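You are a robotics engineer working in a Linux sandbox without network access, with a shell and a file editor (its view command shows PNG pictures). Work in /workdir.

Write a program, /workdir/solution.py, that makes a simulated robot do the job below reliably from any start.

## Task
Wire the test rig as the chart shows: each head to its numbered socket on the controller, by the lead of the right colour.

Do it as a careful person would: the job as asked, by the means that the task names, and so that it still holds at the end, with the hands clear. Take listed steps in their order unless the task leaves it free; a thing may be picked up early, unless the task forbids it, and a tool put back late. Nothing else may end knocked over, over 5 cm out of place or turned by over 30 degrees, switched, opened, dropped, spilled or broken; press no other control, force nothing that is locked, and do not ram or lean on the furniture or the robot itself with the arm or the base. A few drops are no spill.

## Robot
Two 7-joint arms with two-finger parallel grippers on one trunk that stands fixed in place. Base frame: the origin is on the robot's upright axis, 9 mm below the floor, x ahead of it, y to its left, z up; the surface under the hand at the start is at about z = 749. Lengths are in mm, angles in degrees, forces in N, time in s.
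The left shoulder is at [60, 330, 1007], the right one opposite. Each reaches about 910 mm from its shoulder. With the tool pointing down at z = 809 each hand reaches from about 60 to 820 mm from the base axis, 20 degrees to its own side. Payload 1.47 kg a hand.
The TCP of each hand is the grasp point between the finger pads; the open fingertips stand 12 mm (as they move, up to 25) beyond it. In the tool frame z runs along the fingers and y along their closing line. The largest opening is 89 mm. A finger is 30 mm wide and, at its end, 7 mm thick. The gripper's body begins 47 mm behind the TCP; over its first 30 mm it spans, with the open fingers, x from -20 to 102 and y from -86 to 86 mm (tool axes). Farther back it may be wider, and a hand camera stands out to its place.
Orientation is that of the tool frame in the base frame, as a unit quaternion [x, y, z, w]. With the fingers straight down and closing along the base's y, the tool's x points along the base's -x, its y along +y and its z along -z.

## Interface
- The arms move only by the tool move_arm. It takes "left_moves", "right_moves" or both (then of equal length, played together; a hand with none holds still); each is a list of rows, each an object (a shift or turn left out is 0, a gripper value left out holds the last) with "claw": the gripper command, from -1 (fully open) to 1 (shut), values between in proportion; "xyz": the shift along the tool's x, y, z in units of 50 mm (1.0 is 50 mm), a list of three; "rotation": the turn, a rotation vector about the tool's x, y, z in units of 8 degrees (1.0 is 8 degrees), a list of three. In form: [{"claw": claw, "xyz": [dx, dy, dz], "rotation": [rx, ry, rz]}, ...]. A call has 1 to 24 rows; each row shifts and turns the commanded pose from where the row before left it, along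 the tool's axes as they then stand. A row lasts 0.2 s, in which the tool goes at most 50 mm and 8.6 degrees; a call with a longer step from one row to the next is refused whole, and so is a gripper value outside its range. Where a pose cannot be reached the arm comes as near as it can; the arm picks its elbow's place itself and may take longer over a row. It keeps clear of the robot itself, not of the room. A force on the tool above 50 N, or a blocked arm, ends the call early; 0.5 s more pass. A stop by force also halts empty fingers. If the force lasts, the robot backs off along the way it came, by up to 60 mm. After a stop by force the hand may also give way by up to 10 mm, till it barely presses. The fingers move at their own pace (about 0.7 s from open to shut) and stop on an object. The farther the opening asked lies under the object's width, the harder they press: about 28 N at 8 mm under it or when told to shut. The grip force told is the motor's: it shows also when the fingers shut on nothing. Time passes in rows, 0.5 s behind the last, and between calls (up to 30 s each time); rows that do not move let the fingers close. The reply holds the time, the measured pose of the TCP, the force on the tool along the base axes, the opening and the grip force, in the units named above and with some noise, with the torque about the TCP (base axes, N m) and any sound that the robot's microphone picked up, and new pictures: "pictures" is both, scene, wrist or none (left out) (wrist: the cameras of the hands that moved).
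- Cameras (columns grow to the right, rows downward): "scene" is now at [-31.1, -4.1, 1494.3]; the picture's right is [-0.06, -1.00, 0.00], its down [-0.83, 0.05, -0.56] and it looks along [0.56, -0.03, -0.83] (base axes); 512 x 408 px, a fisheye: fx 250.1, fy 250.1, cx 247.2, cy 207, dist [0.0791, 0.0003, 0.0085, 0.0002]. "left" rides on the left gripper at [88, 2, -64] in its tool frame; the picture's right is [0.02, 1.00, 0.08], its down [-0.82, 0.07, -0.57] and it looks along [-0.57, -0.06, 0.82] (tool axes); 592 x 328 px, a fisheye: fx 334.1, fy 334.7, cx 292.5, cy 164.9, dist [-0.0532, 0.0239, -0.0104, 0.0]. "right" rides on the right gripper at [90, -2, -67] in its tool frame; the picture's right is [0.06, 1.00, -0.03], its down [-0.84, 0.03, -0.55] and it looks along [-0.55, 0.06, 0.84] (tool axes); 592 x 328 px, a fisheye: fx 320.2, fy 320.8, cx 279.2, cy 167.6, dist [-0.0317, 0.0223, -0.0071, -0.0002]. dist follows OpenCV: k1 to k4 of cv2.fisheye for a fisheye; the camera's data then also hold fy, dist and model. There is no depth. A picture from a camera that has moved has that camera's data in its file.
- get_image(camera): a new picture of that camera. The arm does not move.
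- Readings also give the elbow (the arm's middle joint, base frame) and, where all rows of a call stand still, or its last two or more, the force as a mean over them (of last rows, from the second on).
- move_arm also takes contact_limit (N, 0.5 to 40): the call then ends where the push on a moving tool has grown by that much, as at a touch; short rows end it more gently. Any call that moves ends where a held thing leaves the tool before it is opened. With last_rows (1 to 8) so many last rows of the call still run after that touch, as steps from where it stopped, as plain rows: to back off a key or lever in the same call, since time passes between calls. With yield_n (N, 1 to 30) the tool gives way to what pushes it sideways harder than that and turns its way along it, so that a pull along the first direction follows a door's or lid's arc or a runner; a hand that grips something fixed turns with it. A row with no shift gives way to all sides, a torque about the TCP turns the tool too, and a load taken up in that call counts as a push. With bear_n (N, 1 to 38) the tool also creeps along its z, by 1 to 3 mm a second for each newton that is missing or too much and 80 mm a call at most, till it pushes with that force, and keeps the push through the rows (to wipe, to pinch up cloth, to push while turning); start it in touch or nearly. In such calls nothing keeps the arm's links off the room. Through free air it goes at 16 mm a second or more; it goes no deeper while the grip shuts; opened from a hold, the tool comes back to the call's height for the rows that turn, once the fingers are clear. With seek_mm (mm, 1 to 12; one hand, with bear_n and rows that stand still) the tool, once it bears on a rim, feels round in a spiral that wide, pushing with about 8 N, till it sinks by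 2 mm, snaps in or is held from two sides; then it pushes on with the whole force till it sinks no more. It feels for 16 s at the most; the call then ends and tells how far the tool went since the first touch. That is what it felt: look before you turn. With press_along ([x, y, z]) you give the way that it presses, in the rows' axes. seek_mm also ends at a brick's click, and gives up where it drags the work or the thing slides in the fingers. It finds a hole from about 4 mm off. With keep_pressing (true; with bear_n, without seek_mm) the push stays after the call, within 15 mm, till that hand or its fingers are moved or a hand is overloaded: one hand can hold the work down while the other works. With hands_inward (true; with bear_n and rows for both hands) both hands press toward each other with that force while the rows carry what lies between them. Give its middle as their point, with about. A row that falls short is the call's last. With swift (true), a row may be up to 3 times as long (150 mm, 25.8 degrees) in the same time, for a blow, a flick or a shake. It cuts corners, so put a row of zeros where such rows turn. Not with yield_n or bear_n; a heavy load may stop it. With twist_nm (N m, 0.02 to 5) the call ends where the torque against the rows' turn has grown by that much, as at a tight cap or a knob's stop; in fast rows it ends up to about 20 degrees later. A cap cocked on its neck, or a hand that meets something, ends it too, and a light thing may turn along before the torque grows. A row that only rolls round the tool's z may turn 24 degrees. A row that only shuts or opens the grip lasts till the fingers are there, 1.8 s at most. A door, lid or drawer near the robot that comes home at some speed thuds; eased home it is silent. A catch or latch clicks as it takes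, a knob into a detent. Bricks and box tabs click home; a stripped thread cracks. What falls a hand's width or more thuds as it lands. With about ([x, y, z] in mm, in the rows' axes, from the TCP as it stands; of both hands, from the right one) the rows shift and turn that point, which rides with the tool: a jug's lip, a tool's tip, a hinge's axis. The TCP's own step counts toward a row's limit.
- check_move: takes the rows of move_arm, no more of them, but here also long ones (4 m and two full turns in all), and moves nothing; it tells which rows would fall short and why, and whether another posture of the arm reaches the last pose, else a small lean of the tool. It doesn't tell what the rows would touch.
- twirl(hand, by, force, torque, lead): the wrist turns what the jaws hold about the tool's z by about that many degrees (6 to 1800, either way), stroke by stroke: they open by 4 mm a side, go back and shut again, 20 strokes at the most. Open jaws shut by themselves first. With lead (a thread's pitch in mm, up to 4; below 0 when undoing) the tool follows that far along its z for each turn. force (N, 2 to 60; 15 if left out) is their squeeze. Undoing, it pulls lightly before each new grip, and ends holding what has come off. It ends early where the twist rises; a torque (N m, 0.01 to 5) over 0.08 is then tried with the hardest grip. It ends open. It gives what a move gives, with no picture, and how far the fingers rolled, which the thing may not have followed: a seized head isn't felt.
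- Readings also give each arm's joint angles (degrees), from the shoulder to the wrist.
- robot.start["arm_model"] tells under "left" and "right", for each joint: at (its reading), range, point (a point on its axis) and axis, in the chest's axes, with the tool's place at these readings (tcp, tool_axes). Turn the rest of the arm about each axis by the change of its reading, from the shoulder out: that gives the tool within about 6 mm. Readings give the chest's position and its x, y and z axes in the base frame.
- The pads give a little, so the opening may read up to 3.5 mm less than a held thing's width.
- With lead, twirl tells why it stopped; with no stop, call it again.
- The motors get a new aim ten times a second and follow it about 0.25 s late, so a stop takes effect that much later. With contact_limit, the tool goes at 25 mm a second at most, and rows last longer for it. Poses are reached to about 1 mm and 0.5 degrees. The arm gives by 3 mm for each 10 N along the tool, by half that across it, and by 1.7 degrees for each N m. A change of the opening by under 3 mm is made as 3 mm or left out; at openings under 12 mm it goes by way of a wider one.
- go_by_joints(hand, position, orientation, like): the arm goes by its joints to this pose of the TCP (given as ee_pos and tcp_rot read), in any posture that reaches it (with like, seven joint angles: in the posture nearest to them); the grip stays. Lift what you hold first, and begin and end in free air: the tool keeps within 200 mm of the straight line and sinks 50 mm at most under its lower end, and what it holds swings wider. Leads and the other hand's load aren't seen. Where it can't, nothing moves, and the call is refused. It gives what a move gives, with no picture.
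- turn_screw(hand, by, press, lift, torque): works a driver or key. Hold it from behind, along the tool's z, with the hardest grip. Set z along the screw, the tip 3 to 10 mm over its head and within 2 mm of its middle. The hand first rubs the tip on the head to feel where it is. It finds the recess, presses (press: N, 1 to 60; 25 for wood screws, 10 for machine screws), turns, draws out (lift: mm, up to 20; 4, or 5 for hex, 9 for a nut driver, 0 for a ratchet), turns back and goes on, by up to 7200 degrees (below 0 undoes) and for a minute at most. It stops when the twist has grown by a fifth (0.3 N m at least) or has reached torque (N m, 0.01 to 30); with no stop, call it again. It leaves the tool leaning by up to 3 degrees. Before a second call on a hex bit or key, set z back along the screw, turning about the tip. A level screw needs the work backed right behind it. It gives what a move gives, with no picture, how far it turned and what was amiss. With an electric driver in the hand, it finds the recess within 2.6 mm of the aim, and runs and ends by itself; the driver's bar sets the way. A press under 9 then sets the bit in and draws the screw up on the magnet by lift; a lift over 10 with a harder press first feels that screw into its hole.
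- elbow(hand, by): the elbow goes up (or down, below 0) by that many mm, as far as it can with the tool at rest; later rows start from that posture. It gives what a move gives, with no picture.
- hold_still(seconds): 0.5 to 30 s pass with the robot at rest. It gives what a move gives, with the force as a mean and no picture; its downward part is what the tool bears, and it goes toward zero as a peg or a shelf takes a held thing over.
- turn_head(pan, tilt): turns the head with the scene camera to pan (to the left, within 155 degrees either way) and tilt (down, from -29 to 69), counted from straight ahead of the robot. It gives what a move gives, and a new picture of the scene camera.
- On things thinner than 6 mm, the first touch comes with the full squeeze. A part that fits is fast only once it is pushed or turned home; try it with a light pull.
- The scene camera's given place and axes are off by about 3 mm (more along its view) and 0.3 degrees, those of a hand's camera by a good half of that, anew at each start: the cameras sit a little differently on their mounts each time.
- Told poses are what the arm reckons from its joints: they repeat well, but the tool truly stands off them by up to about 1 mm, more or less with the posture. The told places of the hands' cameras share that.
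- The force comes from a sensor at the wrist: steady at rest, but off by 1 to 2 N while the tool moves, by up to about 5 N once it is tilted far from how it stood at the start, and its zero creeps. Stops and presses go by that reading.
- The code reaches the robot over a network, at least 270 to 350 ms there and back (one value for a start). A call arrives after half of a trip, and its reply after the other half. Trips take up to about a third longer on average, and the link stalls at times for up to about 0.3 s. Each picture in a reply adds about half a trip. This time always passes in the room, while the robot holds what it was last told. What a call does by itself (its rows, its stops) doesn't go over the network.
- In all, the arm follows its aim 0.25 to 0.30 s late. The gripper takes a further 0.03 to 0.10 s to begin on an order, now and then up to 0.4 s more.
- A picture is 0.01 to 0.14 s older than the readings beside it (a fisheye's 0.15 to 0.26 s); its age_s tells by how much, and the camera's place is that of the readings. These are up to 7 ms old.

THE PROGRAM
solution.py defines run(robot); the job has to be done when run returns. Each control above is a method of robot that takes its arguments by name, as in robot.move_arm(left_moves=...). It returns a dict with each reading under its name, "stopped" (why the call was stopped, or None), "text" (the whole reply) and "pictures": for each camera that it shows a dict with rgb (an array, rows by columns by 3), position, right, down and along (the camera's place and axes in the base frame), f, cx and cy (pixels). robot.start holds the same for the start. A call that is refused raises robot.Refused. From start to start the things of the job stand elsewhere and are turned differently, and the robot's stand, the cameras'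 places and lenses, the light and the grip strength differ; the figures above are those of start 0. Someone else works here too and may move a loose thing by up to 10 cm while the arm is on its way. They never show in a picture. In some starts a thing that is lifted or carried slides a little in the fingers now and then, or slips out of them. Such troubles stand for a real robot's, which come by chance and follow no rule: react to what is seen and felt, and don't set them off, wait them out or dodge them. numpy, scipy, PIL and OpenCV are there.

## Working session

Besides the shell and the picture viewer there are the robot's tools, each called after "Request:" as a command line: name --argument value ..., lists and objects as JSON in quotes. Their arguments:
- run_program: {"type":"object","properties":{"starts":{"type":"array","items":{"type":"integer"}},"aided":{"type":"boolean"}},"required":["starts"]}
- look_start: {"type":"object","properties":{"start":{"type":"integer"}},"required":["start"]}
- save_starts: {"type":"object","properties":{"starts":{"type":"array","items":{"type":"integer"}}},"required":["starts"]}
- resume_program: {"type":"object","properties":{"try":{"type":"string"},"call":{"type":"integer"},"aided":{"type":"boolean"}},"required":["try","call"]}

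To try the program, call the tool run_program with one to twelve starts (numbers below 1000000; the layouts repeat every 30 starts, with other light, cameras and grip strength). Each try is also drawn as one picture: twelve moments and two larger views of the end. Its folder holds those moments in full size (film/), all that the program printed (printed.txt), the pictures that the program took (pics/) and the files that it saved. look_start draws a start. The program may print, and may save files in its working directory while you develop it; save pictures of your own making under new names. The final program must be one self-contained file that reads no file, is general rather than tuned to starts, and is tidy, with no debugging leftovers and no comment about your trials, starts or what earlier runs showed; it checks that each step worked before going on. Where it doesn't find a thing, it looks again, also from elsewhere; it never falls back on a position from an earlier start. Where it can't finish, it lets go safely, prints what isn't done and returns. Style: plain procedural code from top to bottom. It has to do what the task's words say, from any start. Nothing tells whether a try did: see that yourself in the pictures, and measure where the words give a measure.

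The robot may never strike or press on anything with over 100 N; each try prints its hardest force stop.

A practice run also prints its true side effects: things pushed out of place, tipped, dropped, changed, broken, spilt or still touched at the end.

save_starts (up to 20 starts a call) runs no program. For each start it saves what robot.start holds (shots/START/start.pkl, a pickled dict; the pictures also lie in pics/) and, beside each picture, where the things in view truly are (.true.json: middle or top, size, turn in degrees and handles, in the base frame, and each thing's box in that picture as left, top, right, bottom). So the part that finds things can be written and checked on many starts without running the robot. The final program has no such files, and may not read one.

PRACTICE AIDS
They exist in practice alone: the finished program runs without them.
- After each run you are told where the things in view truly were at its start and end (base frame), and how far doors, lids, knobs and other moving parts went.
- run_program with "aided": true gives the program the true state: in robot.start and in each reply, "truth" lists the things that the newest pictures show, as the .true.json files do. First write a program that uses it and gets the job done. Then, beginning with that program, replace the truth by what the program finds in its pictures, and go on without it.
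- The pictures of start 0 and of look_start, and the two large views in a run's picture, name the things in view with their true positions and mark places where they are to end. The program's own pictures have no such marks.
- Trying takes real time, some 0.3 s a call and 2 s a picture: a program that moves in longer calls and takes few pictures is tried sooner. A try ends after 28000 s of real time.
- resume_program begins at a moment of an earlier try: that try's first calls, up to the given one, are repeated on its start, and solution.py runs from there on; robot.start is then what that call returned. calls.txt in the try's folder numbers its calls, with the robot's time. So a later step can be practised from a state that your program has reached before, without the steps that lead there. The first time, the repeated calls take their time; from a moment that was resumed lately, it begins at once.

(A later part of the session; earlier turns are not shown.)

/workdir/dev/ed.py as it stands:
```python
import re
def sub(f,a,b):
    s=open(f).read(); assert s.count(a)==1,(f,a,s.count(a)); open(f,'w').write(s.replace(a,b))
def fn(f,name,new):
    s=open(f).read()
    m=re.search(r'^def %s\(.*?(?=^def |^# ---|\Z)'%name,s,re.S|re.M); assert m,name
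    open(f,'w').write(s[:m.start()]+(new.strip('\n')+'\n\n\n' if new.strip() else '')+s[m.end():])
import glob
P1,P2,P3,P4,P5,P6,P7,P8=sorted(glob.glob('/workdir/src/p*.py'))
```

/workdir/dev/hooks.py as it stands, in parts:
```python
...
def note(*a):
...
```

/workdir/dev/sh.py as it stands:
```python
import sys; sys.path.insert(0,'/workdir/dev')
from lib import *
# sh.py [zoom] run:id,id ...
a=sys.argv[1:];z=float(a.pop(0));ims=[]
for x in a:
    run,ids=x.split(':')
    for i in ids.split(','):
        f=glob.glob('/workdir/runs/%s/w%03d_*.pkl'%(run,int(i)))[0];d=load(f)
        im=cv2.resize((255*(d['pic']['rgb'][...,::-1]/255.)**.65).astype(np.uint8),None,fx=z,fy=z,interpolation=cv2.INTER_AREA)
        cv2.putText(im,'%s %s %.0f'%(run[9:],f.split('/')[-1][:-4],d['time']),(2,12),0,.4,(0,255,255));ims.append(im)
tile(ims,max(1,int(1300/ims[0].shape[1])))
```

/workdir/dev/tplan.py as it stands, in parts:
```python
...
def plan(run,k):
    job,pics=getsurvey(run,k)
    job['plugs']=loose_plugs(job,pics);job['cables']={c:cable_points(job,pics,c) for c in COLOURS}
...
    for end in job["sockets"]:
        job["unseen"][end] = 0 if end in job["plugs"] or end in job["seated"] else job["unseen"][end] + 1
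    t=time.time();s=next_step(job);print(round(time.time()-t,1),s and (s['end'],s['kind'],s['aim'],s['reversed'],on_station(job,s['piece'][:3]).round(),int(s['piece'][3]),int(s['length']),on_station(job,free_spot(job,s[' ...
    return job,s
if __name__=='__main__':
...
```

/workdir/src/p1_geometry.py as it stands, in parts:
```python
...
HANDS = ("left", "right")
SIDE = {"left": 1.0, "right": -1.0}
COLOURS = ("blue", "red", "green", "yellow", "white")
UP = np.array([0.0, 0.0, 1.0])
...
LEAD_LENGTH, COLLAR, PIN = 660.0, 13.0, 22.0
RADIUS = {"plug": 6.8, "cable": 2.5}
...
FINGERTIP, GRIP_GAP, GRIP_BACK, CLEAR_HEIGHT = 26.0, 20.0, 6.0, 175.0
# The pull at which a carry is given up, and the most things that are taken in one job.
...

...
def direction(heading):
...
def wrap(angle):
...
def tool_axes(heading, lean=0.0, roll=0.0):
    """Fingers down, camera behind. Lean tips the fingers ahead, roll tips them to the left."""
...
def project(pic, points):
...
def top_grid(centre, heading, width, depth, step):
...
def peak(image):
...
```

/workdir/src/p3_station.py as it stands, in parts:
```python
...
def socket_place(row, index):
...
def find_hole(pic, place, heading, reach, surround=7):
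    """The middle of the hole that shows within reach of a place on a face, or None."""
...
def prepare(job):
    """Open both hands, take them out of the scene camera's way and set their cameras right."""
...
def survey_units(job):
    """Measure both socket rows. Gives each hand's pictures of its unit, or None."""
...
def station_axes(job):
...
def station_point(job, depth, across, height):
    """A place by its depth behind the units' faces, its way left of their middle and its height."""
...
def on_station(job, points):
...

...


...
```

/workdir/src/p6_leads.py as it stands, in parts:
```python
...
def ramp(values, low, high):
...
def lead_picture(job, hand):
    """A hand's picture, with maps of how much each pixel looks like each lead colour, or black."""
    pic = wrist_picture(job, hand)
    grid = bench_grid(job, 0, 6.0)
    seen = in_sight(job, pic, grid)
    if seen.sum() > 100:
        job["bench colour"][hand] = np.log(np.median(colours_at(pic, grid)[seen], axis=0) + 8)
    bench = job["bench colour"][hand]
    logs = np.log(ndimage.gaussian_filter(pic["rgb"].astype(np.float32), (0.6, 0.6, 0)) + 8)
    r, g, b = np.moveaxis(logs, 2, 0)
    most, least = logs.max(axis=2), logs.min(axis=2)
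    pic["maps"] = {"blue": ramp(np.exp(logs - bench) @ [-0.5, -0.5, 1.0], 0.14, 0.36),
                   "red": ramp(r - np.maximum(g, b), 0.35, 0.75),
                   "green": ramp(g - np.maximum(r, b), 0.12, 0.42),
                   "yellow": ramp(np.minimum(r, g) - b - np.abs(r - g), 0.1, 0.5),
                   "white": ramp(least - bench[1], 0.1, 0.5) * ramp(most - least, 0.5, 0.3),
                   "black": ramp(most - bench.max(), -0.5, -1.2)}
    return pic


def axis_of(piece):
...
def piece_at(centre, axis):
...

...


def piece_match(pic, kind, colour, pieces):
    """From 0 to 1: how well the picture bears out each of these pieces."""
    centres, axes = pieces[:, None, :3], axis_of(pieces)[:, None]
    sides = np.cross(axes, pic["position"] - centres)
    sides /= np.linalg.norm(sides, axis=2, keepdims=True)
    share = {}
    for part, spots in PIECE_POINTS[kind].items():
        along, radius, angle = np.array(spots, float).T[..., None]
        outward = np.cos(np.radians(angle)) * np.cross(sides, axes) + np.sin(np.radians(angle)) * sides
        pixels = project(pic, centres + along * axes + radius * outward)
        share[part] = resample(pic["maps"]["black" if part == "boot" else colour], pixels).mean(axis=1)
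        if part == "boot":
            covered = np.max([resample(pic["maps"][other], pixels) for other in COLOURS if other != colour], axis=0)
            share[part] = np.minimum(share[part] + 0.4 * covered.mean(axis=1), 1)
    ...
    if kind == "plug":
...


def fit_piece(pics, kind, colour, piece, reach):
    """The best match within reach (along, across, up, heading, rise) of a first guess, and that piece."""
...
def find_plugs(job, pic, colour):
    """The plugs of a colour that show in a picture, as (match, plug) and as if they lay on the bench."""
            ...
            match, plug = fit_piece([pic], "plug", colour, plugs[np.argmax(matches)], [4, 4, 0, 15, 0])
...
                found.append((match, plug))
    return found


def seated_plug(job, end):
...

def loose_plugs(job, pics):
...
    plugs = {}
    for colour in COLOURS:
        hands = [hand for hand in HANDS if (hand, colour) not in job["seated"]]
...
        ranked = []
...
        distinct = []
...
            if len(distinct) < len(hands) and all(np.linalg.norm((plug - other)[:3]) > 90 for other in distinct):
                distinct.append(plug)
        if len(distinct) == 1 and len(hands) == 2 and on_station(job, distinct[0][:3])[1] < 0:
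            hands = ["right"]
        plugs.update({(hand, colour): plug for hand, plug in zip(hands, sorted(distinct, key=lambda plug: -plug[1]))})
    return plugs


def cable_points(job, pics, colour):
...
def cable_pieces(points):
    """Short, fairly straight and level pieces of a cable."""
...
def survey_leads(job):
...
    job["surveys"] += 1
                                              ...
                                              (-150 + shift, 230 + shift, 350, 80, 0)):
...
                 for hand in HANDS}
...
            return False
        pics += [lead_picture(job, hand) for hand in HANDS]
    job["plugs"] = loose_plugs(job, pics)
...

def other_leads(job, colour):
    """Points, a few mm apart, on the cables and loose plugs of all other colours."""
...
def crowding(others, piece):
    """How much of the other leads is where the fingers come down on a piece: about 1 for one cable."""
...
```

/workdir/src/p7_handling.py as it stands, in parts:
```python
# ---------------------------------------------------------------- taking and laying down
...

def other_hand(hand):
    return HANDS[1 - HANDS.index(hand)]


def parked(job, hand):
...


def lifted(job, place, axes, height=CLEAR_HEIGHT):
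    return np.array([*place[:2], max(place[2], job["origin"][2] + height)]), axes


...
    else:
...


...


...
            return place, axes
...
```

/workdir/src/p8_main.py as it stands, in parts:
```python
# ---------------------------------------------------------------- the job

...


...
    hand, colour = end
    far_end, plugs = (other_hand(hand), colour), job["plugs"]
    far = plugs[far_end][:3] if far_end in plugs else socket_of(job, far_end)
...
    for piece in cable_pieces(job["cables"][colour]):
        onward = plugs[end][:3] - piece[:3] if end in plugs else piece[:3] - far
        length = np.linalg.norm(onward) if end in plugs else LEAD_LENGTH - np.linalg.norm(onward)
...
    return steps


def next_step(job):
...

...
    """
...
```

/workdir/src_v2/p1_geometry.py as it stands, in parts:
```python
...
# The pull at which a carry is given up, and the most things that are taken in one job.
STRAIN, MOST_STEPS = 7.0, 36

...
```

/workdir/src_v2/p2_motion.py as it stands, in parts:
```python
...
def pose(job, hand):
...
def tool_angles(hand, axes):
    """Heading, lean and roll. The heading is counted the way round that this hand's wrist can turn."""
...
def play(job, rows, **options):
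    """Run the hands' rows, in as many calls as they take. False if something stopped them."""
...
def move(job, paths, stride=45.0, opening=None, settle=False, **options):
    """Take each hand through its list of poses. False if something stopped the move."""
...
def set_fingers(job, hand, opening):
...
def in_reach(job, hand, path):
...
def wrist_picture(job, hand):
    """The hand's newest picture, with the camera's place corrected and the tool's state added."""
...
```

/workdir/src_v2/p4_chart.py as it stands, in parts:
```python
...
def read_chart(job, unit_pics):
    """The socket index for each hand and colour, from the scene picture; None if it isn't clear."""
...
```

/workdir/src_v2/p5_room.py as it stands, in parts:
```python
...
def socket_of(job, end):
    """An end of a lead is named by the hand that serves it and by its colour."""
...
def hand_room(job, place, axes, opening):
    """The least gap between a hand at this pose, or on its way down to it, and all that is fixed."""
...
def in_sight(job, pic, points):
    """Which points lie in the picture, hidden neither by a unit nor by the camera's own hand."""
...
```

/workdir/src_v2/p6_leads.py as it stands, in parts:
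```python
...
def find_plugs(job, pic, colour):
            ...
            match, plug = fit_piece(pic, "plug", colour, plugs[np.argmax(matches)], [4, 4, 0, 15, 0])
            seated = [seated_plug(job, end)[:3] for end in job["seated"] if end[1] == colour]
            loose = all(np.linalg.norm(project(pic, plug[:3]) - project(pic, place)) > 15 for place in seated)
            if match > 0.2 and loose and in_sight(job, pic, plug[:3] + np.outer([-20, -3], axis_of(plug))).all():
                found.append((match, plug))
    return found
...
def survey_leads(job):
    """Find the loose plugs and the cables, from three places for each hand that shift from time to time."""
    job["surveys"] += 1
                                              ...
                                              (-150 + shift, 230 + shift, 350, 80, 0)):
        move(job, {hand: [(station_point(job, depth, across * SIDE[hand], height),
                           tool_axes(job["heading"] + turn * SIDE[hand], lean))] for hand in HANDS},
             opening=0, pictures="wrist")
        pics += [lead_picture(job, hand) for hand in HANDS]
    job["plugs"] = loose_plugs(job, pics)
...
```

```bash
cd /workdir
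python3 - <<'E'
import sys; sys.path.insert(0,'dev')
from ed import *
sub(P6,'''            seated = [seated_plug(job, end)[:3] for end in job["seated"] if end[1] == colour]
            loose = all(np.linalg.norm(project(pic, plug[:3]) - project(pic, place)) > 15 for place in seated)
            if match > 0.2 and loose and in_sight(job, pic, plug[:3] + np.outer([-20, -3], axis_of(plug))).all():
''','''            seated = [project(pic, boot_and_middle(seated_plug(job, end))) for end in job["seated"] if end[1] == colour]
            gaps = [np.linalg.norm(project(pic, boot_and_middle(plug)) - pixels, axis=1).min() for pixels in seated]
            if match > 0.2 and min(gaps, default=np.inf) > 12 and in_sight(job, pic, boot_and_middle(plug)).all():
''')
sub(P6,'''def piece_match(''','''def boot_and_middle(plug):
    return plug[:3] + np.outer([-20, -2], axis_of(plug))


def piece_match(''')
fn(P6,'loose_plugs','''
def loose_plugs(job, pics):
    """The plug for each end that isn't seated, as far as the pictures together bear one out."""
    plugs = {}
    for colour in COLOURS:
        hands = [hand for hand in HANDS if (hand, colour) not in job["seated"]]
        finds = [find_plugs(job, pic, colour) for pic in pics if hands]
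        ranked = []
        for match, plug in sum(finds, []):
            support = sum(max([m for m, other in found if np.linalg.norm((plug - other)[:3]) < 18], default=0) for found in finds)
            ranked += [(support + match, plug)] * int(support > 0.4)
        distinct = []
        for _, plug in sorted(ranked, key=lambda item: -item[0]):
            if len(distinct) < len(hands) and all(np.linalg.norm((plug - other)[:3]) > 90 for other in distinct):
                distinct.append(plug)
        if len(distinct) == 1 and len(hands) == 2 and on_station(job, distinct[0][:3])[1] < 0:
            hands = ["right"]
        plugs.update({(hand, colour): plug for hand, plug in zip(hands, sorted(distinct, key=lambda plug: -plug[1]))})
    return plugs
''')
sub(P6,'''    """Find the loose plugs and the cables, from three places for each hand that shift from time to time."""''','''    """Find the loose plugs and the cables, from places that shift each time. False if a hand was stopped."""''')
sub(P6,'''        move(job, {hand: [(station_point(job, depth, across * SIDE[hand], height),
                           tool_axes(job["heading"] + turn * SIDE[hand], lean))] for hand in HANDS},
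             opening=0, pictures="wrist")
''','''        views = {hand: [(station_point(job, depth, across * SIDE[hand], height), turned_out(job, hand, turn, lean))]
                 for hand in HANDS}
        if not move(job, views, opening=0, pictures="wrist"):
            return False
''')
sub(P6,'''else job["unseen"][end] + 1
''','''else job["unseen"][end] + 1
    return True
''')
s=open(P3).read(); open(P3,'w').write(s+'''def turned_out(job, hand, turn, lean=0.0, roll=0.0):
    """Tool axes that face the units, and are then turned and rolled to the hand's own side."""
    return tool_axes(job["heading"] + turn * SIDE[hand], lean, roll * SIDE[hand])


def turn_of(job, hand, heading):
    """How far a heading is turned from facing the units to the hand's own side, from -90 to 270."""
    return wrap((heading - job["heading"]) * SIDE[hand] - 90) + 90


''')
open(P7,'w').write('''# ---------------------------------------------------------------- taking and laying down
# A step names an end, the kind of piece that the hand goes for, that piece, its way to the plug,
# whether the hand stands reversed over it, and the aim: to "seat", to "shift" or to "sweep" it.

def other_hand(hand):
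    return HANDS[1 - HANDS.index(hand)]


def parked(job, hand):
    return station_point(job, -190, 400 * SIDE[hand], 340), turned_out(job, hand, 60)


def lifted(job, place, axes, height=CLEAR_HEIGHT):
    return np.array([*place[:2], max(place[2], job["origin"][2] + height)]), axes


def work_poses(job, step, piece, margin):
    """The poses with this much room for the hand in which the fingers straddle a piece, or stand behind it."""
    hand, poses = step["end"][0], []
    if step["aim"] == "sweep":
        axes = turned_out(job, hand, 90, 0, -36)
        gap = 8 + 18 * abs(axis_of(piece) @ direction(job["heading"]))
        edge = np.append(piece[:2], job["origin"][2]) + gap * direction(job["heading"])
        poses.append((edge - axes @ [0, 7 * SIDE[hand], FINGERTIP], axes))
    else:
        _, _, _, heading, rise = piece_at(piece[:3], -axis_of(piece)) if step["reversed"] else piece
        for roll in (0, 6, -6, 12, -12) if step["kind"] == "plug" else (0,):
            axes = tool_axes(heading, np.clip(rise, -30, 30), roll)
            poses.append((piece[:3] - GRIP_BACK * axis_of(piece) - (FINGERTIP - RADIUS[step["kind"]]) * axes[:, 2], axes))
    return [(place, axes) for place, axes in poses if hand_room(job, place, axes, finger_gap(step)) > margin]


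def finger_gap(step):
    return 0.0 if step["aim"] == "sweep" else GRIP_GAP


def work_pose(job, step, piece):
    """The first of the poses for a step that the arm can reach, or None."""
    for place, axes in work_poses(job, step, piece, 2):
        if in_reach(job, step["end"][0], [lifted(job, place, axes), (place - 5 * UP, axes)]):
            return place, axes
    return None


def spot_again(job, step, piece):
    """The hand's newest picture and the piece as it shows there at the height assumed for it, or None."""
    hand, colour = step["end"]
    pic = lead_picture(job, hand)
    if step["kind"] == "plug":
        found = [item for item in find_plugs(job, pic, colour) if np.linalg.norm((item[1] - piece)[:2]) < 130
                 and abs(wrap(item[1][3] - piece[3])) < 60]
    else:
        found = [fit_piece([pic], "cable", colour, piece, [0, 20, 0, 25, 0])]
    match, piece = max(found, key=lambda item: item[0], default=(0, None))
    note("spot", round(float(match), 2), piece)
    return (pic, piece) if match > 0.25 else None


def cross_sightings(job, step, sightings):
    """The piece that two sightings agree on; None if there is none."""
    (side_pic, _), (top_pic, piece) = sightings
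    normals = [np.cross(axis_of(seen), seen[:3] - pic["position"]) for pic, seen in sightings]
    camera = top_pic["position"]
    ray = piece[:3] - camera
    axis = np.cross(*normals)
    crossed = piece_at(camera + ray * ((side_pic["position"] - camera) @ normals[0]) / (ray @ normals[0]),
                       axis * np.sign(axis @ axis_of(piece)))
    if step["kind"] == "plug":
        crossed = (crossed + fit_piece([side_pic, top_pic], "plug", step["end"][1], crossed, [3, 2, 3, 6, 10])[1]) / 2
    lying = job["origin"][2] + RADIUS[step["kind"]]
    note("crossed", crossed, "over lying", round(crossed[2] - lying, 1))
    if abs(crossed[2] - lying) < 6 and (step["kind"] == "cable" or crossed[4] > -8):
        return piece_at(camera + ray * (lying - camera[2]) / ray[2], direction(piece[3]))
    return crossed if -6 < crossed[2] - lying < 170 and abs(crossed[4]) < 50 else None


def look_closely(job, step):
    """Look at a step's piece from aside and from just above. Gives it as it then shows, or None."""
    hand, piece, sightings = step["end"][0], step["piece"], []
    for height, shifts in ((CLEAR_HEIGHT - 20, (95, -95)), (70, (0,))):
        grasp = work_pose(job, step, piece)
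        if grasp is None:
            note("no grasp")
            return None
        views = [(grasp[0] + height * UP + shift * direction(piece[3] + 90), grasp[1]) for shift in shifts]
        views.sort(key=lambda view: abs(on_station(job, view[0])[0] + 170))
        view = next((view for view in views if hand_room(job, *view, GRIP_GAP) > 2 and in_reach(job, hand, [view])), None)
        if view is None:
            continue
        if not move(job, {hand: [lifted(job, *view), view]}, opening=GRIP_GAP, settle=True):
            return None
        sighting = spot_again(job, step, piece)
        if sighting is not None:
            sightings.append(sighting)
            piece = sighting[1]
    if len(sightings) == 2:
        return cross_sightings(job, step, sightings)
    return piece if sightings else None


def touch_down(job, hand, place, axes, way):
    """Come down along a way to a pose, and on to the bench if it is just below. Gives how far short it stopped."""
    touched = not move(job, {hand: [(place - back * way, axes) for back in (40, 10)]}, stride=15, contact_limit=STRAIN)
    touched = touched or not move(job, {hand: [(place + 7 * way, axes)]}, stride=3, contact_limit=4)
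    short = (place - pose(job, hand)[0]) @ way
    if touched:
        play(job, {hand: [{"xyz": (-0.6 * way @ axes / 50).tolist()}]})
    note("down", round(short, 1))
    return short


def take(job, step):
    """Shut the fingers on a step's piece. Gives where its middle then is in the tool's frame, or None."""
    hand = step["end"][0]
    piece = look_closely(job, step)
    grasp = None if piece is None else work_pose(job, step, piece)
    if grasp is None: note("no grasp" if piece is not None else "no piece")
    if grasp is None or touch_down(job, hand, *grasp, grasp[1][:, 2]) > 2 * RADIUS[step["kind"]] + 2:
        return None
    set_fingers(job, hand, 0)
    place, axes = pose(job, hand)
    play(job, {hand: [{"xyz": [0, 0, -0.1]}, {}]})
    note("grip", job["now"][hand + "_opening"], "held", (piece[:3] - place) @ axes, "angles", tool_angles(hand, axes))
    return (piece[:3] - place) @ axes * [1, 0, 1] if holds_something(job, hand) else None


def holds_something(job, hand):
    return job["now"][hand + "_opening"] > 1


def holds_plug(job, hand):
    return 11.8 < job["now"][hand + "_opening"] < 14.8


def let_go(job, hand):
    """Open the fingers a little, and rise till the hand is clear of the units."""
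    set_fingers(job, hand, GRIP_GAP + 6)
    place, axes = pose(job, hand)
    clear = place - 25 * axes[:, 2]
    move(job, {hand: [(place - 4 * axes[:, 2], axes)]})
    move(job, {hand: [(clear, axes), lifted(job, clear, axes)]}, settle=True, contact_limit=STRAIN)


def withdraw(job, hand):
    """Take the wide open hand aside without pulling on a lead that is caught on it. True once it is there.

    Where something holds the hand back, it goes low over the bench, tips and turns, and tries again.
    """
    for turn, lean, roll in ((30, -25, 0), (90, 0, -35), (90, 0, 30), (150, 20, 0), (-15, 20, 0)):
        if hand_room(job, *pose(job, hand), 89) > 20:
            set_fingers(job, hand, 89)
        if move(job, {hand: [lifted(job, *pose(job, hand)), parked(job, hand)]}, contact_limit=STRAIN):
            return True
        low = station_point(job, -150, 160 * SIDE[hand], 90), turned_out(job, hand, turn, lean, roll)
        move(job, {hand: [(np.append(low[0][:2], pose(job, hand)[0][2]), pose(job, hand)[1]), low]}, contact_limit=2 * STRAIN)
    return False


def sweep(job, step):
    """Reach behind a cable that hugs a unit, and brush it out to where the hand can take it."""
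    hand = step["end"][0]
    behind = work_pose(job, step, step["piece"])
    if behind is None:
        return
    place, axes = behind
    if not move(job, {hand: [lifted(job, place, axes, CLEAR_HEIGHT + 20), (place + 100 * UP, axes)]}, opening=0, settle=True):
        return
    if touch_down(job, hand, place, axes, -UP) < 10:
        out = pose(job, hand)[0] - (115 + on_station(job, step["piece"][:3])[0]) * direction(job["heading"])
        move(job, {hand: [(out, axes)]}, contact_limit=STRAIN)
    move(job, {hand: [(pose(job, hand)[0] + 10 * UP, axes)]})


def overhung(job, end, places):
    """Whether these places lie where an end's cable will hang once it is seated."""
    local = on_station(job, places)
    depth, across, socket = local[..., 0], local[..., 1] * SIDE[end[0]], abs(on_station(job, socket_of(job, end))[1])
    return (depth > -175) & (across > socket - 200) & (across < min(socket + 110, 360))


def free_spot(job, end):
    """A place on the bench for a plug to lie, clear of the other leads and within its lead's length."""
    hand, colour = end
    grid = top_grid(station_point(job, -185, 280 * SIDE[hand], RADIUS["plug"]), job["heading"], 320, 140, 5.0)
    gaps = KDTree(other_leads(job, colour)[:, :2]).query(grid[..., :2])[0]
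    score = np.minimum(ndimage.minimum_filter(gaps, (1, 11)), 40)
    score -= 0.08 * np.linalg.norm(grid - station_point(job, -225, 300 * SIDE[hand], 0), axis=2)
    covered = [overhung(job, (hand, other), grid) for other in COLOURS if other != colour]
    score -= 30 * ndimage.uniform_filter(ndimage.maximum_filter(np.any(covered, axis=0), 9).astype(float), 9)
    far_end = (other_hand(hand), colour)
    if far_end in job["seated"]:
        score -= np.maximum(np.linalg.norm(grid - socket_of(job, far_end), axis=2) - 550, 0)
    elif far_end in job["plugs"]:
        score -= 0.1 * np.maximum(np.linalg.norm(grid - job["plugs"][far_end][:3], axis=2) - 600, 0)
    return grid[peak(score)]


def lay_down(job, hand):
    """Set what the hand holds on the bench below it, or as near to there as the units allow."""
    place, axes = pose(job, hand)
    low = np.append(place[:2], job["origin"][2] + FINGERTIP + 5)
    shifts = -np.outer(np.arange(0, 200, 10), direction(job["heading"]))
    shift = next((shift for shift in shifts if hand_room(job, low + shift, axes, GRIP_GAP) > 15), shifts[-1])
    if holds_something(job, hand):
        move(job, {hand: [(place + shift, axes), (low + shift + 15 * UP, axes)]}, contact_limit=STRAIN)
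    if holds_something(job, hand):
        move(job, {hand: [(np.append(pose(job, hand)[0][:2], low[2]), axes)]}, contact_limit=4)


def shift_lead(job, step):
    """Lay the held lead's plug at a free spot or, where it is far along the cable, draw it off the units."""
    end, length = step["end"], step["length"]
    hand = end[0]
    place, axes = pose(job, hand)
    _, across, height = on_station(job, place)
    turn, reverse = turn_of(job, hand, tool_angles(hand, axes)[0]), 180 * step["reversed"]
    swing = np.clip(turn + wrap(90 + reverse - turn), -10, 190) - turn if length < 150 else 0
    for share in (1, 0.6, 0.3, 0):
        turned = turned_out(job, hand, turn + share * swing)
        if length < 150:
            trail = length * turned[:, 0] * (-1 if step["reversed"] else 1)
            depth, across, _ = on_station(job, free_spot(job, end) + 0.9 * trail)
            down = station_point(job, np.clip(depth, -260, -120), across, 0)
            over = lifted(job, down - 0.4 * trail, turned, max(height, CLEAR_HEIGHT))
        else:
            out, down = (station_point(job, depth, across + 30 * SIDE[hand], 0) for depth in (-215 - 60 * share, -215))
            way = np.linalg.norm(out - job["plugs"][end][:3]) if end in job["plugs"] else 0
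            over = lifted(job, out, turned, height + np.sqrt(np.clip((1.1 * length + 90) ** 2 - way ** 2, 60 ** 2, 240 ** 2)))
        up = np.append(place[:2], min(over[0][2], place[2] + CLEAR_HEIGHT))
        path = [(up, axes), ((up + over[0]) / 2, axes), over, lifted(job, down, turned, FINGERTIP + 25)]
        if in_reach(job, hand, path):
            move(job, {hand: path}, contact_limit=STRAIN)
            break
    lay_down(job, hand)


# ---------------------------------------------------------------- plugging in

def looks_seated(job, pic, end):
    home = seated_plug(job, end)
    match, plug = fit_piece([pic], "plug", end[1], home, [8, 3, 0, 12, 0])
    miss = (plug - home)[:3] @ station_axes(job).T
    if match > 0.1: note("seated?", end, round(float(match), 2), miss[:2], round(plug[3] - home[3]))
    return (match > 0.2 and -3.2 < miss[0] < 5 and abs(miss[1]) < 4 and abs(plug[3] - home[3]) < 15
            and in_sight(job, pic, boot_and_middle(home)).all())


def press(job, hand, tip, force, lean=0.0):
    """Push a pin at its unit, giving way to the sides and leaning about its tip. Gives how far the hand went."""
    place, axes = pose(job, hand)
    ahead = direction(job["rows"][hand]["heading"])
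    play(job, {hand: [{"xyz": (ahead @ axes / 1000).tolist(), "rotation": [0, -lean / 80, 0]}] * 10},
         bear_n=force, yield_n=1.5, press_along=(ahead @ axes).tolist(), about=tip.tolist())
    return (pose(job, hand)[0] - place) @ ahead


def snapped(job):
    return "snap" in job["now"]["text"]


def push_home(job, hand, tip):
    """Push the held plug harder and rock it, as long as its pin is in the hole. True once it snaps in."""
    log = []
    for force, lean in ((6, 0), (14, 0), (20, 0), (26, 0), (29, 0), (29, 5), (29, 5), (29, 5),
                        (32, -6), (32, -6), (32, -6), (35, 4), (38, 4)):
        travel = press(job, hand, tip, force, lean)
        log.append(round(float(travel), 1))
        if snapped(job) or not holds_plug(job, hand) or (force == 14 and travel < 1.0):
            break
    note("pushed", force, "snap", snapped(job), log, "lean", round(tool_angles(hand, pose(job, hand)[1])[1], 1))
    return snapped(job)


def plug_in(job, end, held):
    """Carry a held plug to its socket and push it home. If that fails, the hand backs off with it."""
    hand = end[0]
    heading = job["rows"][hand]["heading"]
    socket, ahead, tip = socket_of(job, end), direction(heading), held - [PIN, 0, 0]

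    def before(gap):
        return socket - gap * ahead - axes @ tip, axes

    for roll in (0, 10, -10, 20, -20, 30, -30):
        axes = tool_axes(heading, 1.5, roll)
        path = [lifted(job, *pose(job, hand)), lifted(job, *before(25)), (before(14)[0] + 25 * UP, axes), before(14)]
        if in_reach(job, hand, path + [before(-30)]):
            break
    else:
        return False
    if not (move(job, {hand: path}, contact_limit=STRAIN) and move(job, {hand: [before(14)]}, pictures="wrist")):
        return False
    hole = find_hole(wrist_picture(job, hand), socket, heading, 4, surround=5)
    note("front", "roll", roll, "err", pose(job, hand)[0] - before(14)[0], "hole", None if hole is None else hole - socket, job["now"][hand + "_joint angles"])
    socket = socket if hole is None else hole
    for feel_round in (False, True):
        if not holds_plug(job, hand):
            break
        move(job, {hand: [before(3)]}, stride=6, settle=True)
        if feel_round:
            play(job, {hand: [{}] * 4}, bear_n=9, seek_mm=7, press_along=(ahead @ axes).tolist(), about=tip.tolist())
        if snapped(job) or push_home(job, hand, tip):
            note("home", (pose(job, hand)[0] - before(COLLAR - PIN)[0]) @ station_axes(job).T)
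            return True
        note("stuck", (pose(job, hand)[0] - before(COLLAR - PIN)[0]) @ station_axes(job).T)
        press(job, hand, tip, 1)
        move(job, {hand: [(pose(job, hand)[0] - 12 * ahead, pose(job, hand)[1]), before(12)]}, stride=6, settle=True)
    move(job, {hand: [before(25), lifted(job, *before(25))]}, contact_limit=STRAIN)
    return False


''')
open(P8,'w').write('''# ---------------------------------------------------------------- the job

def open_ends(job):
    return sorted(set(job["sockets"]) - job["seated"])


def possible_steps(job, end):
    """The ways to get hold of an end for which the hand has room, each with its trouble."""
    hand, colour = end
    far_end, plugs = (other_hand(hand), colour), job["plugs"]
    far = plugs[far_end][:3] if far_end in plugs else socket_of(job, far_end)
    pieces = [("plug", plugs[end], 0.0)] if end in plugs else []
    for piece in cable_pieces(job["cables"][colour]):
        onward = plugs[end][:3] - piece[:3] if end in plugs else piece[:3] - far
        length = np.linalg.norm(onward) if end in plugs else LEAD_LENGTH - np.linalg.norm(onward)
        if length > 45 and not (far_end in job["seated"] and np.linalg.norm(piece[:3] - far) < 150):
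            pieces.append(("cable", piece_at(piece[:3], axis_of(piece) * np.sign(axis_of(piece) @ onward)), length))
    steps, others = [], other_leads(job, colour)
    for kind, piece, length in pieces:
        trouble = length / 350 + 1.5 * crowding(others, piece) + abs(piece[4]) / 100
        turn, (depth, _, height) = turn_of(job, hand, piece[3]), on_station(job, piece[:3])
        ways = [("shift", False, 0.0, -25 < turn < 190), ("shift", True, 0.3, not 10 < turn < 160),
                ("sweep", False, 0.7, kind == "cable" and depth > -80 and height < 12 and abs(turn % 180 - 90) < 40)]
        for aim, reverse, extra, fits in ways:
            step = {"end": end, "kind": kind, "piece": piece, "length": length, "reversed": reverse, "aim": aim}
            if fits and work_poses(job, step, piece, 6):
                steps.append((trouble + extra, step))
    return steps


def next_step(job):
    """The most pressing step that is within reach, or None.

    The heads are wired before the controller. A plug is seated only once its cable won't hang over
    a loose one, so such plugs and hidden ones are shifted first. What has been tried comes later.
    """
    ends, plugs, ranked = open_ends(job), job["plugs"], []
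    due = [end for end in ends if end[0] == ends[0][0]]
    for end in ends:
        hidden = end not in plugs
        in_the_way = hidden or any(overhung(job, other, plugs[end][:3]) for other in due if other != end)
        ready = end in due and not any(overhung(job, end, plug[:3]) for other, plug in plugs.items() if other != end)
        for trouble, step in possible_steps(job, end):
            tries = [np.linalg.norm(step["piece"][:3] - place) < 30 for place in job["tried"][end, step["kind"]]]
            trouble += 0.3 * len(tries) + sum(tries)
            ranked.append((trouble + (0.4 if in_the_way else 2.2 if end in due else 5.0), step))
            if step["kind"] == "plug" and not step["reversed"]:
                cost = (0.3 if in_the_way else 1.8) if ready else 3.0 if end in due else 4.0
                ranked[-1] = ranked[-1] if in_the_way else (np.inf, step)
                ranked.append((trouble + cost, dict(step, aim="seat")))
    ranked.sort(key=lambda item: item[0])
    note("plugs", {e[0][0] + e[1][0]: np.r_[on_station(job, p[:3])[:2], wrap(p[3])].astype(int).tolist() for e, p in job["plugs"].items()}, {s["end"][0][0] + s["end"][1][0] + s["kind"][0] + s["aim"][1]: round(float(c), 1) for c, s in ranked[::-1] if c < 3.5})
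    for _, step in ranked[:40]:
        if work_pose(job, step, step["piece"]) is not None:
            job["tried"][step["end"], step["kind"]].append(step["piece"][:3])
            return step
    return None


def do_step(job, step):
    """Carry a step out. A plug that doesn't go home is laid down to be taken anew. False if in doubt."""
    end = step["end"]
    hand, sure = end[0], True
    note("STEP", end, step["kind"], step["aim"] + "R" * step["reversed"], on_station(job, step["piece"][:3]).round(), step["piece"][3:].round(), round(step["length"]), "crowd", round(crowding(other_leads(job, end[1]), step["piece"]), 2))
    if not move(job, {other_hand(hand): [parked(job, other_hand(hand))]}):
        return False
    held = sweep(job, step) if step["aim"] == "sweep" else take(job, step)
    if held is None:
        let_go(job, hand)
    elif step["aim"] == "seat" and holds_plug(job, hand) and held[2] < FINGERTIP - 2 and plug_in(job, end, held):
        let_go(job, hand)
        job["seated"].add(end)
        sure = looks_seated(job, lead_picture(job, hand), end)
    else:
        if holds_something(job, hand):
            shift_lead(job, step)
        let_go(job, hand)
    return sure


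def check_sockets(job):
    """Look over both rows, and count as seated just what shows so."""
    job["seated"] = set()
    for index in (1, 3, 0, 4, 2):
        move(job, {hand: [(socket_place(row, index) - 30 * direction(row["heading"]) + 140 * UP,
                           turned_out(job, hand, 10, 10))] for hand, row in job["rows"].items()},
             opening=0, pictures="wrist")
        pics = {hand: lead_picture(job, hand) for hand in HANDS}
        job["seated"] |= {end for end in open_ends(job) if looks_seated(job, pics[end[0]], end)}
        if not open_ends(job):
            break


def wire(job):
    """Seat one end after the other, with a new look at the bench each time."""
    idle = 0
    while open_ends(job) and job["surveys"] < MOST_STEPS and idle < 4:
        if not survey_leads(job):
            step, hands = None, HANDS
        elif 1 in job["unseen"].values():
            continue
        else:
            step = next_step(job)
            hands = step["end"][:1] if step else ()
        idle = 0 if step else idle + 1
        sure = step is not None and do_step(job, step)
        if not all([withdraw(job, hand) for hand in hands]):
            print("A hand is caught and can't be drawn away.")
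            return
        if not sure or not open_ends(job):
            check_sockets(job)
    move(job, {hand: [parked(job, hand)] for hand in HANDS})


def run(robot):
    job = {"robot": robot, "now": robot.start, "camera shift": {hand: np.zeros(3) for hand in HANDS},
           "bench colour": {}, "seated": set(), "surveys": 0, "tried": defaultdict(list), "unseen": defaultdict(int)}
    prepare(job)
    unit_pics = survey_units(job)
    job["sockets"] = read_chart(job, unit_pics)
    note(job["rows"], job["origin"], job["sockets"])
    wire(job)
    note("END", open_ends(job), "steps", job["surveys"])


''')
sub(P1,'STRAIN, MOST_STEPS = 7.0, 36','STRAIN, MOST_STEPS = 7.0, 45')
sub('dev/tplan.py',"s and (s[0],s[1],on_station(job,s[2][:3]),s[2][3:],s[3],on_station(job,free_spot(job,s[0])))","s and (s['end'],s['kind'],s['aim'],s['reversed'],on_station(job,s['piece'][:3]).round(),int(s['piece'][3]),int(s['length']),on_station(job,free_spot(job,s['end'])))")
sub('dev/tplan.py',"job.setdefault('tried',defaultdict(list))","job['tried']=defaultdict(list)")
E
python3 dev/tplan.py 016_start0:0 016_start5:0 016_start6:0 016_start18:0 016_start16:0 016_start15:0 016_start20:0 016_start2:0 | sed "s/'//g; s/array//g; s/,//g"
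```

```text
plugs {rb: [-178 -402 -155] lr: [-211 360 137] rr: [-235 -241 -100] lg: [-12 263 69] rg: [-15 -357 -91] ly: [-95 262 27] ry: [-41 -335 -113] lw: [-258 246 107] rw: [-213 -383 -88]} {lrch: 2.4 lgch: 0.8 lwch: 2.4 lych: 0.5 lbcw: 1.5 lycw: 2.2 lbch: 1.5 lrpe: 3.1 lwpe: 1.8 lgcw: 1.3 lyph: 0.4 lype: 0.3}
2.1 ((left yellow) plug seat False ([-95. 262.   7.]) 27 0 ([-215.   280.     6.8]))
plugs {lb: [-169 317 102] rb: [-123 -319 -111] lr: [-238 345 66] rr: [-255 -253 -22] lg: [-15 226 90] rg: [-8 -371 -31] ly: [-210 228 94] ry: [-167 -398 -45] lw: [-109 423 84] rw: [-32 -213 -68]} {lbcw: 2.1 lrch: 2.3 lych: 2.4 lrpe: 3.3 lbpe: 3.2 lbch: 0.6 lype: 3.1 lwch: 2.3 lwpe: 1.8 lbph: 0.6}
1.2 ((left blue) cable shift False ([-161.  273.    6.]) 106 45 ([-255.   210.     6.8]))
plugs {lb: [-146 261 99] rb: [-104 -343 -106] lr: [-223 285 69] rr: [-262 -346 -99] lg: [-37 337 81] rg: [-56 -262 -86] ly: [-200 166 80] ry: [-225 -451 -97] lw: [-12 435 102] rw: [-24 -205 -86]} {lwcw: 3.0 lych: 2.8 lrch: 2.3 lgcw: 1.7 lwch: 3.0 lrpe: 3.1 lbpe: 3.1 lbch: 0.6 lype: 1.9 lgch: 1.7 lbph: 0.5}
2.0 ((left blue) plug shift False ([-146.  262.    7.]) 99 0 ([-255.   355.     6.8]))
plugs {lb: [-45 206 117] rb: [-92 -402 -95] lr: [-143 269 93] rr: [-167 -387 -84] lg: [-77 312 95] rg: [-45 -343 -82] ly: [-198 266 122] ry: [-243 -325 -123] lw: [-162 359 92]} {lych: 2.7 lgcw: 1.3 rwch: 1.6 lbcw: 1.8 lgpe: 3.3 lgch: 0.6 lwch: 0.8 lrpe: 3.1 lbch: 1.1 lrch: 0.6 lgph: 0.7 lrph: 0.5 lwph: 0.4 lwpe: 0.3}
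1.9 ((left white) plug seat False ([-163.  360.    7.]) 92 0 ([-255.   300.     6.8]))
plugs {lb: [-85 195 78] rb: [-100 -444 -79] lr: [-275 188 74] rr: [-239 -405 -109] lg: [-47 376 79] rg: [-56 -253 -77] ly: [-242 162 87] ry: [-133 -387 -94] lw: [-189 360 98] rw: [-178 -248 -83]} {lbch: 0.5 lwch: 2.3 lrch: 2.3 lych: 2.3 lrpe: 3.2 lgcw: 3.0 lype: 3.0 lwpe: 1.8 lbph: 0.6 lbpe: 0.5}
1.2 ((left blue) plug seat False ([-86. 195.   7.]) 78 0 ([-220.   265.     6.8]))
plugs {lb: [-106 190 85] rb: [-177 -409 -74] lr: [-230 295 63] rr: [-253 -293 -63] lg: [-57 200 129] rg: [-4 -359 -75] ly: [-164 260 141] ry: [-83 -356 -79] lw: [-106 337 90] rw: [-145 -320 -90]} {lwch: 0.6 lrpe: 3.2 lych: 0.8 lype: 3.1 lbch: 1.4 lrch: 2.4 lbph: 1.7 lyph: 0.5 lwph: 0.4 lwpe: 0.3}
0.8 ((left white) plug seat False ([-107.  338.    7.]) 90 0 ([-215.   215.     6.8]))
plugs {lb: [-60 368 95] rb: [-102 -221 -62] lr: [-278 213 74] rr: [-249 -370 -97] lg: [-113 200 77] rg: [-30 -384 -20] ly: [-59 209 109] ry: [-155 -363 -62] lw: [-87 333 91]} {lych: 0.8 lgch: 0.9 lwch: 0.5 lwcw: 1.6 rwch: 0.9 lgpe: 3.3 lrch: 3.0 rwcw: 2.1 lbpe: 3.1 lbcw: 3.0 lrpe: 3.0 lycw: 1.6 lgph: 0.7 lwph: 0.4 lwpe: 0.3}
1.3 ((left white) plug seat False ([-88. 333.   7.]) 91 0 ([-225.   300.     6.8]))
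plugs {lb: [-109 201 77] rb: [-240 -390 -117] lr: [-287 266 113] rr: [-260 -348 -134] lg: [-68 207 131] rg: [-29 -410 -126] ly: [-182 225 77] ry: [-61 -365 -48] lw: [-142 297 93] rw: [-139 -363 -87]} {lych: 2.4 lwch: 0.6 lbch: 0.9 lrch: 2.4 lrpe: 3.1 lype: 3.1 lgcw: 1.3 lbpe: 3.1 lgch: 1.0 lbph: 0.5 lwph: 0.4 lwpe: 0.3}
2.5 ((left white) plug seat False ([-143.  298.    7.]) 93 0 ([-230.   260.     6.8]))
```

```bash
cd /workdir && python3 dev/tcloud.py 016_start5:0 016_start6:0 016_start15:0 016_start18:0 016_start16:0 016_start20:0
```

```text
016_start5:0 2.1 [835, 161, 37, 587, 844]
016_start6:0 2.5 [778, 596, 512, 727, 864]
016_start15:0 2.0 [701, 175, 13, 518, 906]
016_start18:0 2.3 [661, 537, 759, 857, 636]
016_start16:0 2.1 [685, 332, 132, 633, 835]
016_start20:0 1.9 [431, 95, 104, 739, 716]
```

View /workdir/tmp/a.png

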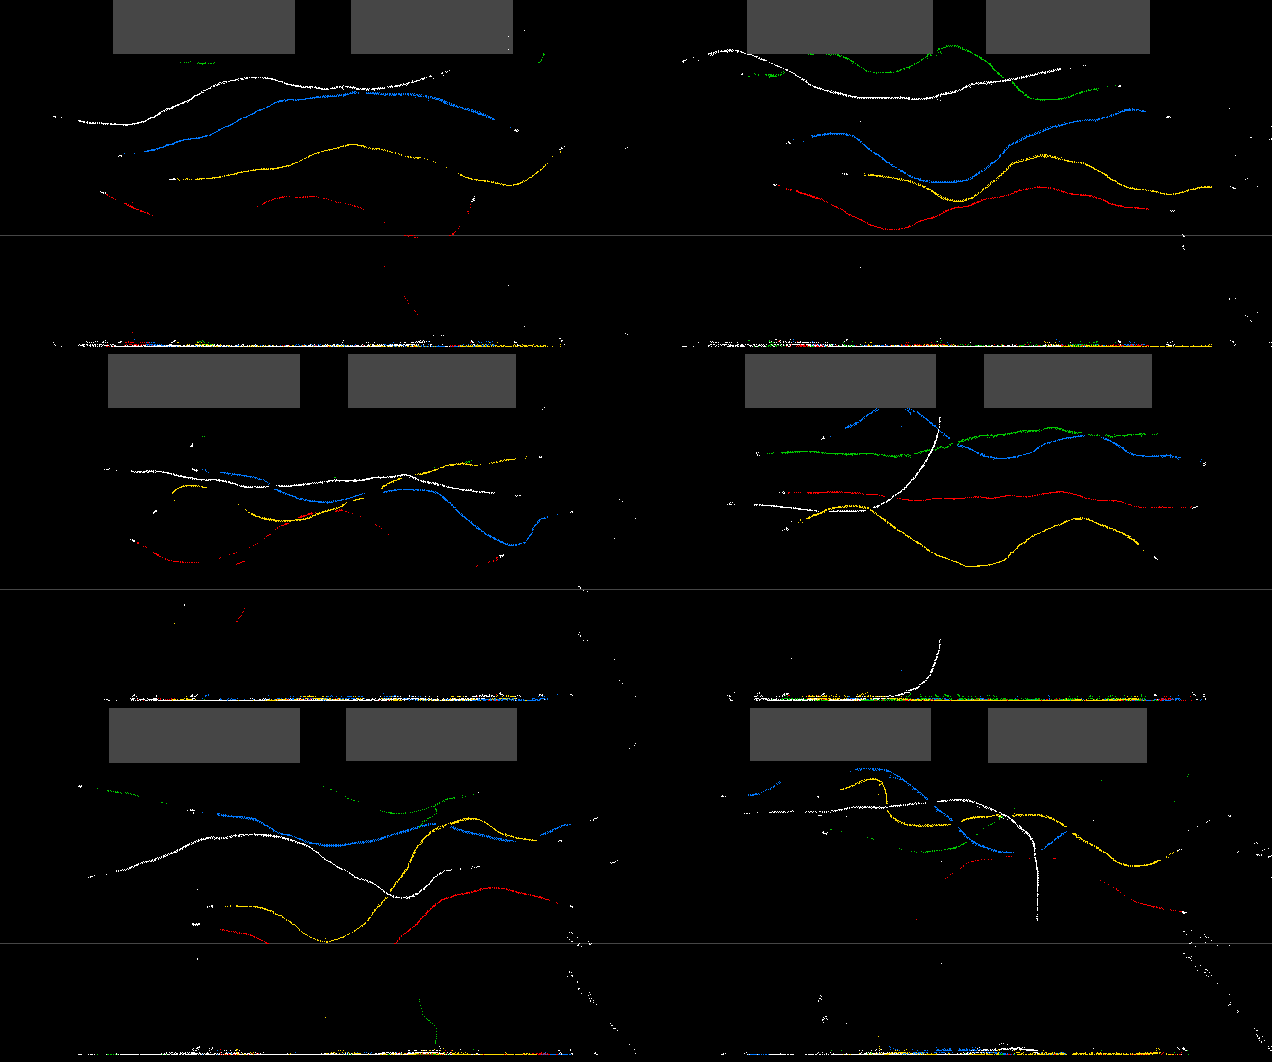

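```bash
cd /workdir && python3 - <<'E'
import sys; sys.path.insert(0,'dev')
from ed import *
sub(P6,'''"red": ramp(r - np.maximum(g, b), 0.35, 0.75),''','''"red": ramp(r - g - 0.3 * np.maximum(g - b, 0), 0.2, 0.6) * ramp(r - b, -0.15, 0.25),''')
sub(P6,'''"green": ramp(g - np.maximum(r, b), 0.12, 0.42),''','''"green": (ramp(g - b - 0.7 * (bench[1] - bench[2]), 0.14, 0.42)
                             * ramp(g - r - 0.5 * (bench[1] - bench[0]), 0.08, 0.3)),''')
sub(P7,'min(socket + 110, 360)','min(socket + 160, 360)')
fn(P8,'next_step','''
def next_step(job):
    """The most pressing step that is within reach, or None.

    The heads are wired before the controller. A plug is seated only once its cable won't hang over
    work still to be done, so plugs that are awkward or in the way are shifted first.
    """
    ends, plugs, ranked = open_ends(job), job["plugs"], []
    due = [end for end in ends if end[0] == ends[0][0]]
    steps = {end: possible_steps(job, end) for end in ends}
    awkward = {end for end in ends if end not in plugs
               or end in due and not any(step["aim"] == "seat" for _, step in steps[end])}
    for end in ends:
        pressing = end in awkward or any(overhung(job, other, plugs[end][:3]) for other in due if other != end)
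        ready = not awkward and not any(overhung(job, end, plug[:3]) for other, plug in plugs.items() if other != end)
        for trouble, step in steps[end]:
            if step["aim"] == "seat":
                wait = 4.0 if end not in due else 3.0 if not ready else 0.2 if pressing else 1.8
            else:
                wait = 0.4 if pressing else 2.2 if end in due and ready and step["kind"] == "cable" else 5.0
            tries = [np.linalg.norm(step["piece"][:3] - place) < 30 for place in job["tried"][end, step["kind"]]]
            ranked.append((trouble + wait + 0.3 * len(tries) + sum(tries), step))
    ranked.sort(key=lambda item: item[0])
    note("plugs", {e[0][0] + e[1][0]: np.r_[on_station(job, p[:3])[:2], wrap(p[3])].astype(int).tolist() for e, p in job["plugs"].items()}, {s["end"][0][0] + s["end"][1][0] + s["kind"][0] + s["aim"][1]: round(float(c), 1) for c, s in ranked[::-1] if c < 3})
    for _, step in ranked[:60]:
        if work_pose(job, step, step["piece"]) is not None:
            job["tried"][step["end"], step["kind"]].append(step["piece"][:3])
            return step
    return None
''')
sub(P8,'''        ways = [("shift", False, 0.0, -25 < turn < 190), ("shift", True, 0.3, not 10 < turn < 160),
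''','''        ways = [("seat", False, 0.0, kind == "plug" and -25 < turn < 190),
                ("shift", False, 0.0, -25 < turn < 190),
                ("shift", True, 0.3, not 10 < turn < 160),
''')
E
python3 dev/tcloud.py 016_start5:0 016_start0:0 016_start15:0 016_start2:0 016_start16:0 016_start20:0; cp tmp/a.png tmp/b.png; python3 dev/tplan.py 016_start0:0 016_start5:0 016_start6:0 016_start16:0 016_start15:0 016_start20:0 | sed "s/'//g; s/array//g; s/,//g; s/^plugs {[^}]*}//"; python3 dev/tfalse.py 5 '016_*'; python3 dev/tpair.py; sed -i 's/import \*/import */' dev/tpair2.py; python3 dev/tpair2.py | tail -5
```

```text
016_start5:0 2.6 [835, 589, 570, 587, 844]
016_start0:0 2.4 [725, 781, 580, 683, 663]
016_start15:0 2.3 [701, 583, 550, 518, 906]
016_start2:0 2.7 [703, 758, 675, 737, 899]
016_start16:0 2.2 [685, 364, 599, 633, 835]
016_start20:0 2.3 [431, 539, 614, 739, 716]
 {lgch: 0.8 lbcw: 1.5 lbch: 1.5 lych: 0.5 lycw: 2.2 lgcw: 1.3 lyph: 0.4}
2.1 ((left yellow) plug shift False ([-95. 262.   7.]) 27 0 ([-215.   280.     6.8]))
 {lbcw: 2.1 lbch: 0.6 lgcw: 1.9 lgch: 1.3 lbph: 0.6}
1.9 ((left blue) cable shift False ([-161.  273.    6.]) 106 45 ([-250.   205.     6.8]))
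 {lwcw: 1.2 lgcw: 1.7 lbch: 0.6 lgch: 1.7 lwch: 1.2 lbph: 0.5}
2.2 ((left blue) plug shift False ([-146.  262.    7.]) 99 0 ([-255.   355.     6.8]))
 {lbch: 0.6 lgcw: 1.2 lbph: 2.1 lgch: 0.8}
1.6 ((left blue) cable shift False ([-93. 142.   3.]) 79 54 ([-220.   265.     6.8]))
 {lbch: 1.5 lwch: 0.6 lych: 0.8 lgch: 0.8 lgcw: 2.7 lbph: 1.7 lyph: 0.5 lwph: 0.4}
1.3 ((left white) plug shift False ([-107.  338.    7.]) 90 0 ([-215.   210.     6.8]))
 {lgcw: 2.1 rwch: 0.9 lwcw: 1.6 lgch: 0.6 lwch: 0.5 rwcw: 2.1 lych: 0.8 lycw: 1.6 lgph: 0.6 lwph: 0.4}
2.0 ((left white) plug shift False ([-88. 333.   7.]) 91 0 ([-225.   300.     6.8]))
536 false 16 true pct [0.23, 0.32, 0.54, 0.69]
119
flat mean [ 0.4 -0.2 -0.5  0.9] sd [1.3 0.6 0.9 3.7] max [ 7.6  1.6  5.3 22. ]
cross mean [-0.4 -0.2  0.8  3.8] sd [1.4 0.6 1.6 4.9] max [ 5.6  1.5  6.9 15.5]
joint mean [-0.4 -0.2  0.1 -2.9] sd [0.8 0.7 1.1 3.7] max [ 2.3  1.6  3.2 12.4]
avg [-0.4 -0.2  0.4  0.5] [0.9 0.6 1.2 2.8] [ 2.9  1.4  4.5 10.1]
[(-8, -7), (-9, -5), (-16, -10), (-18, -15), (-19, -11), (-8, -5), (-22, -18), (0, 8), (3, 8), (0, 10)]
```

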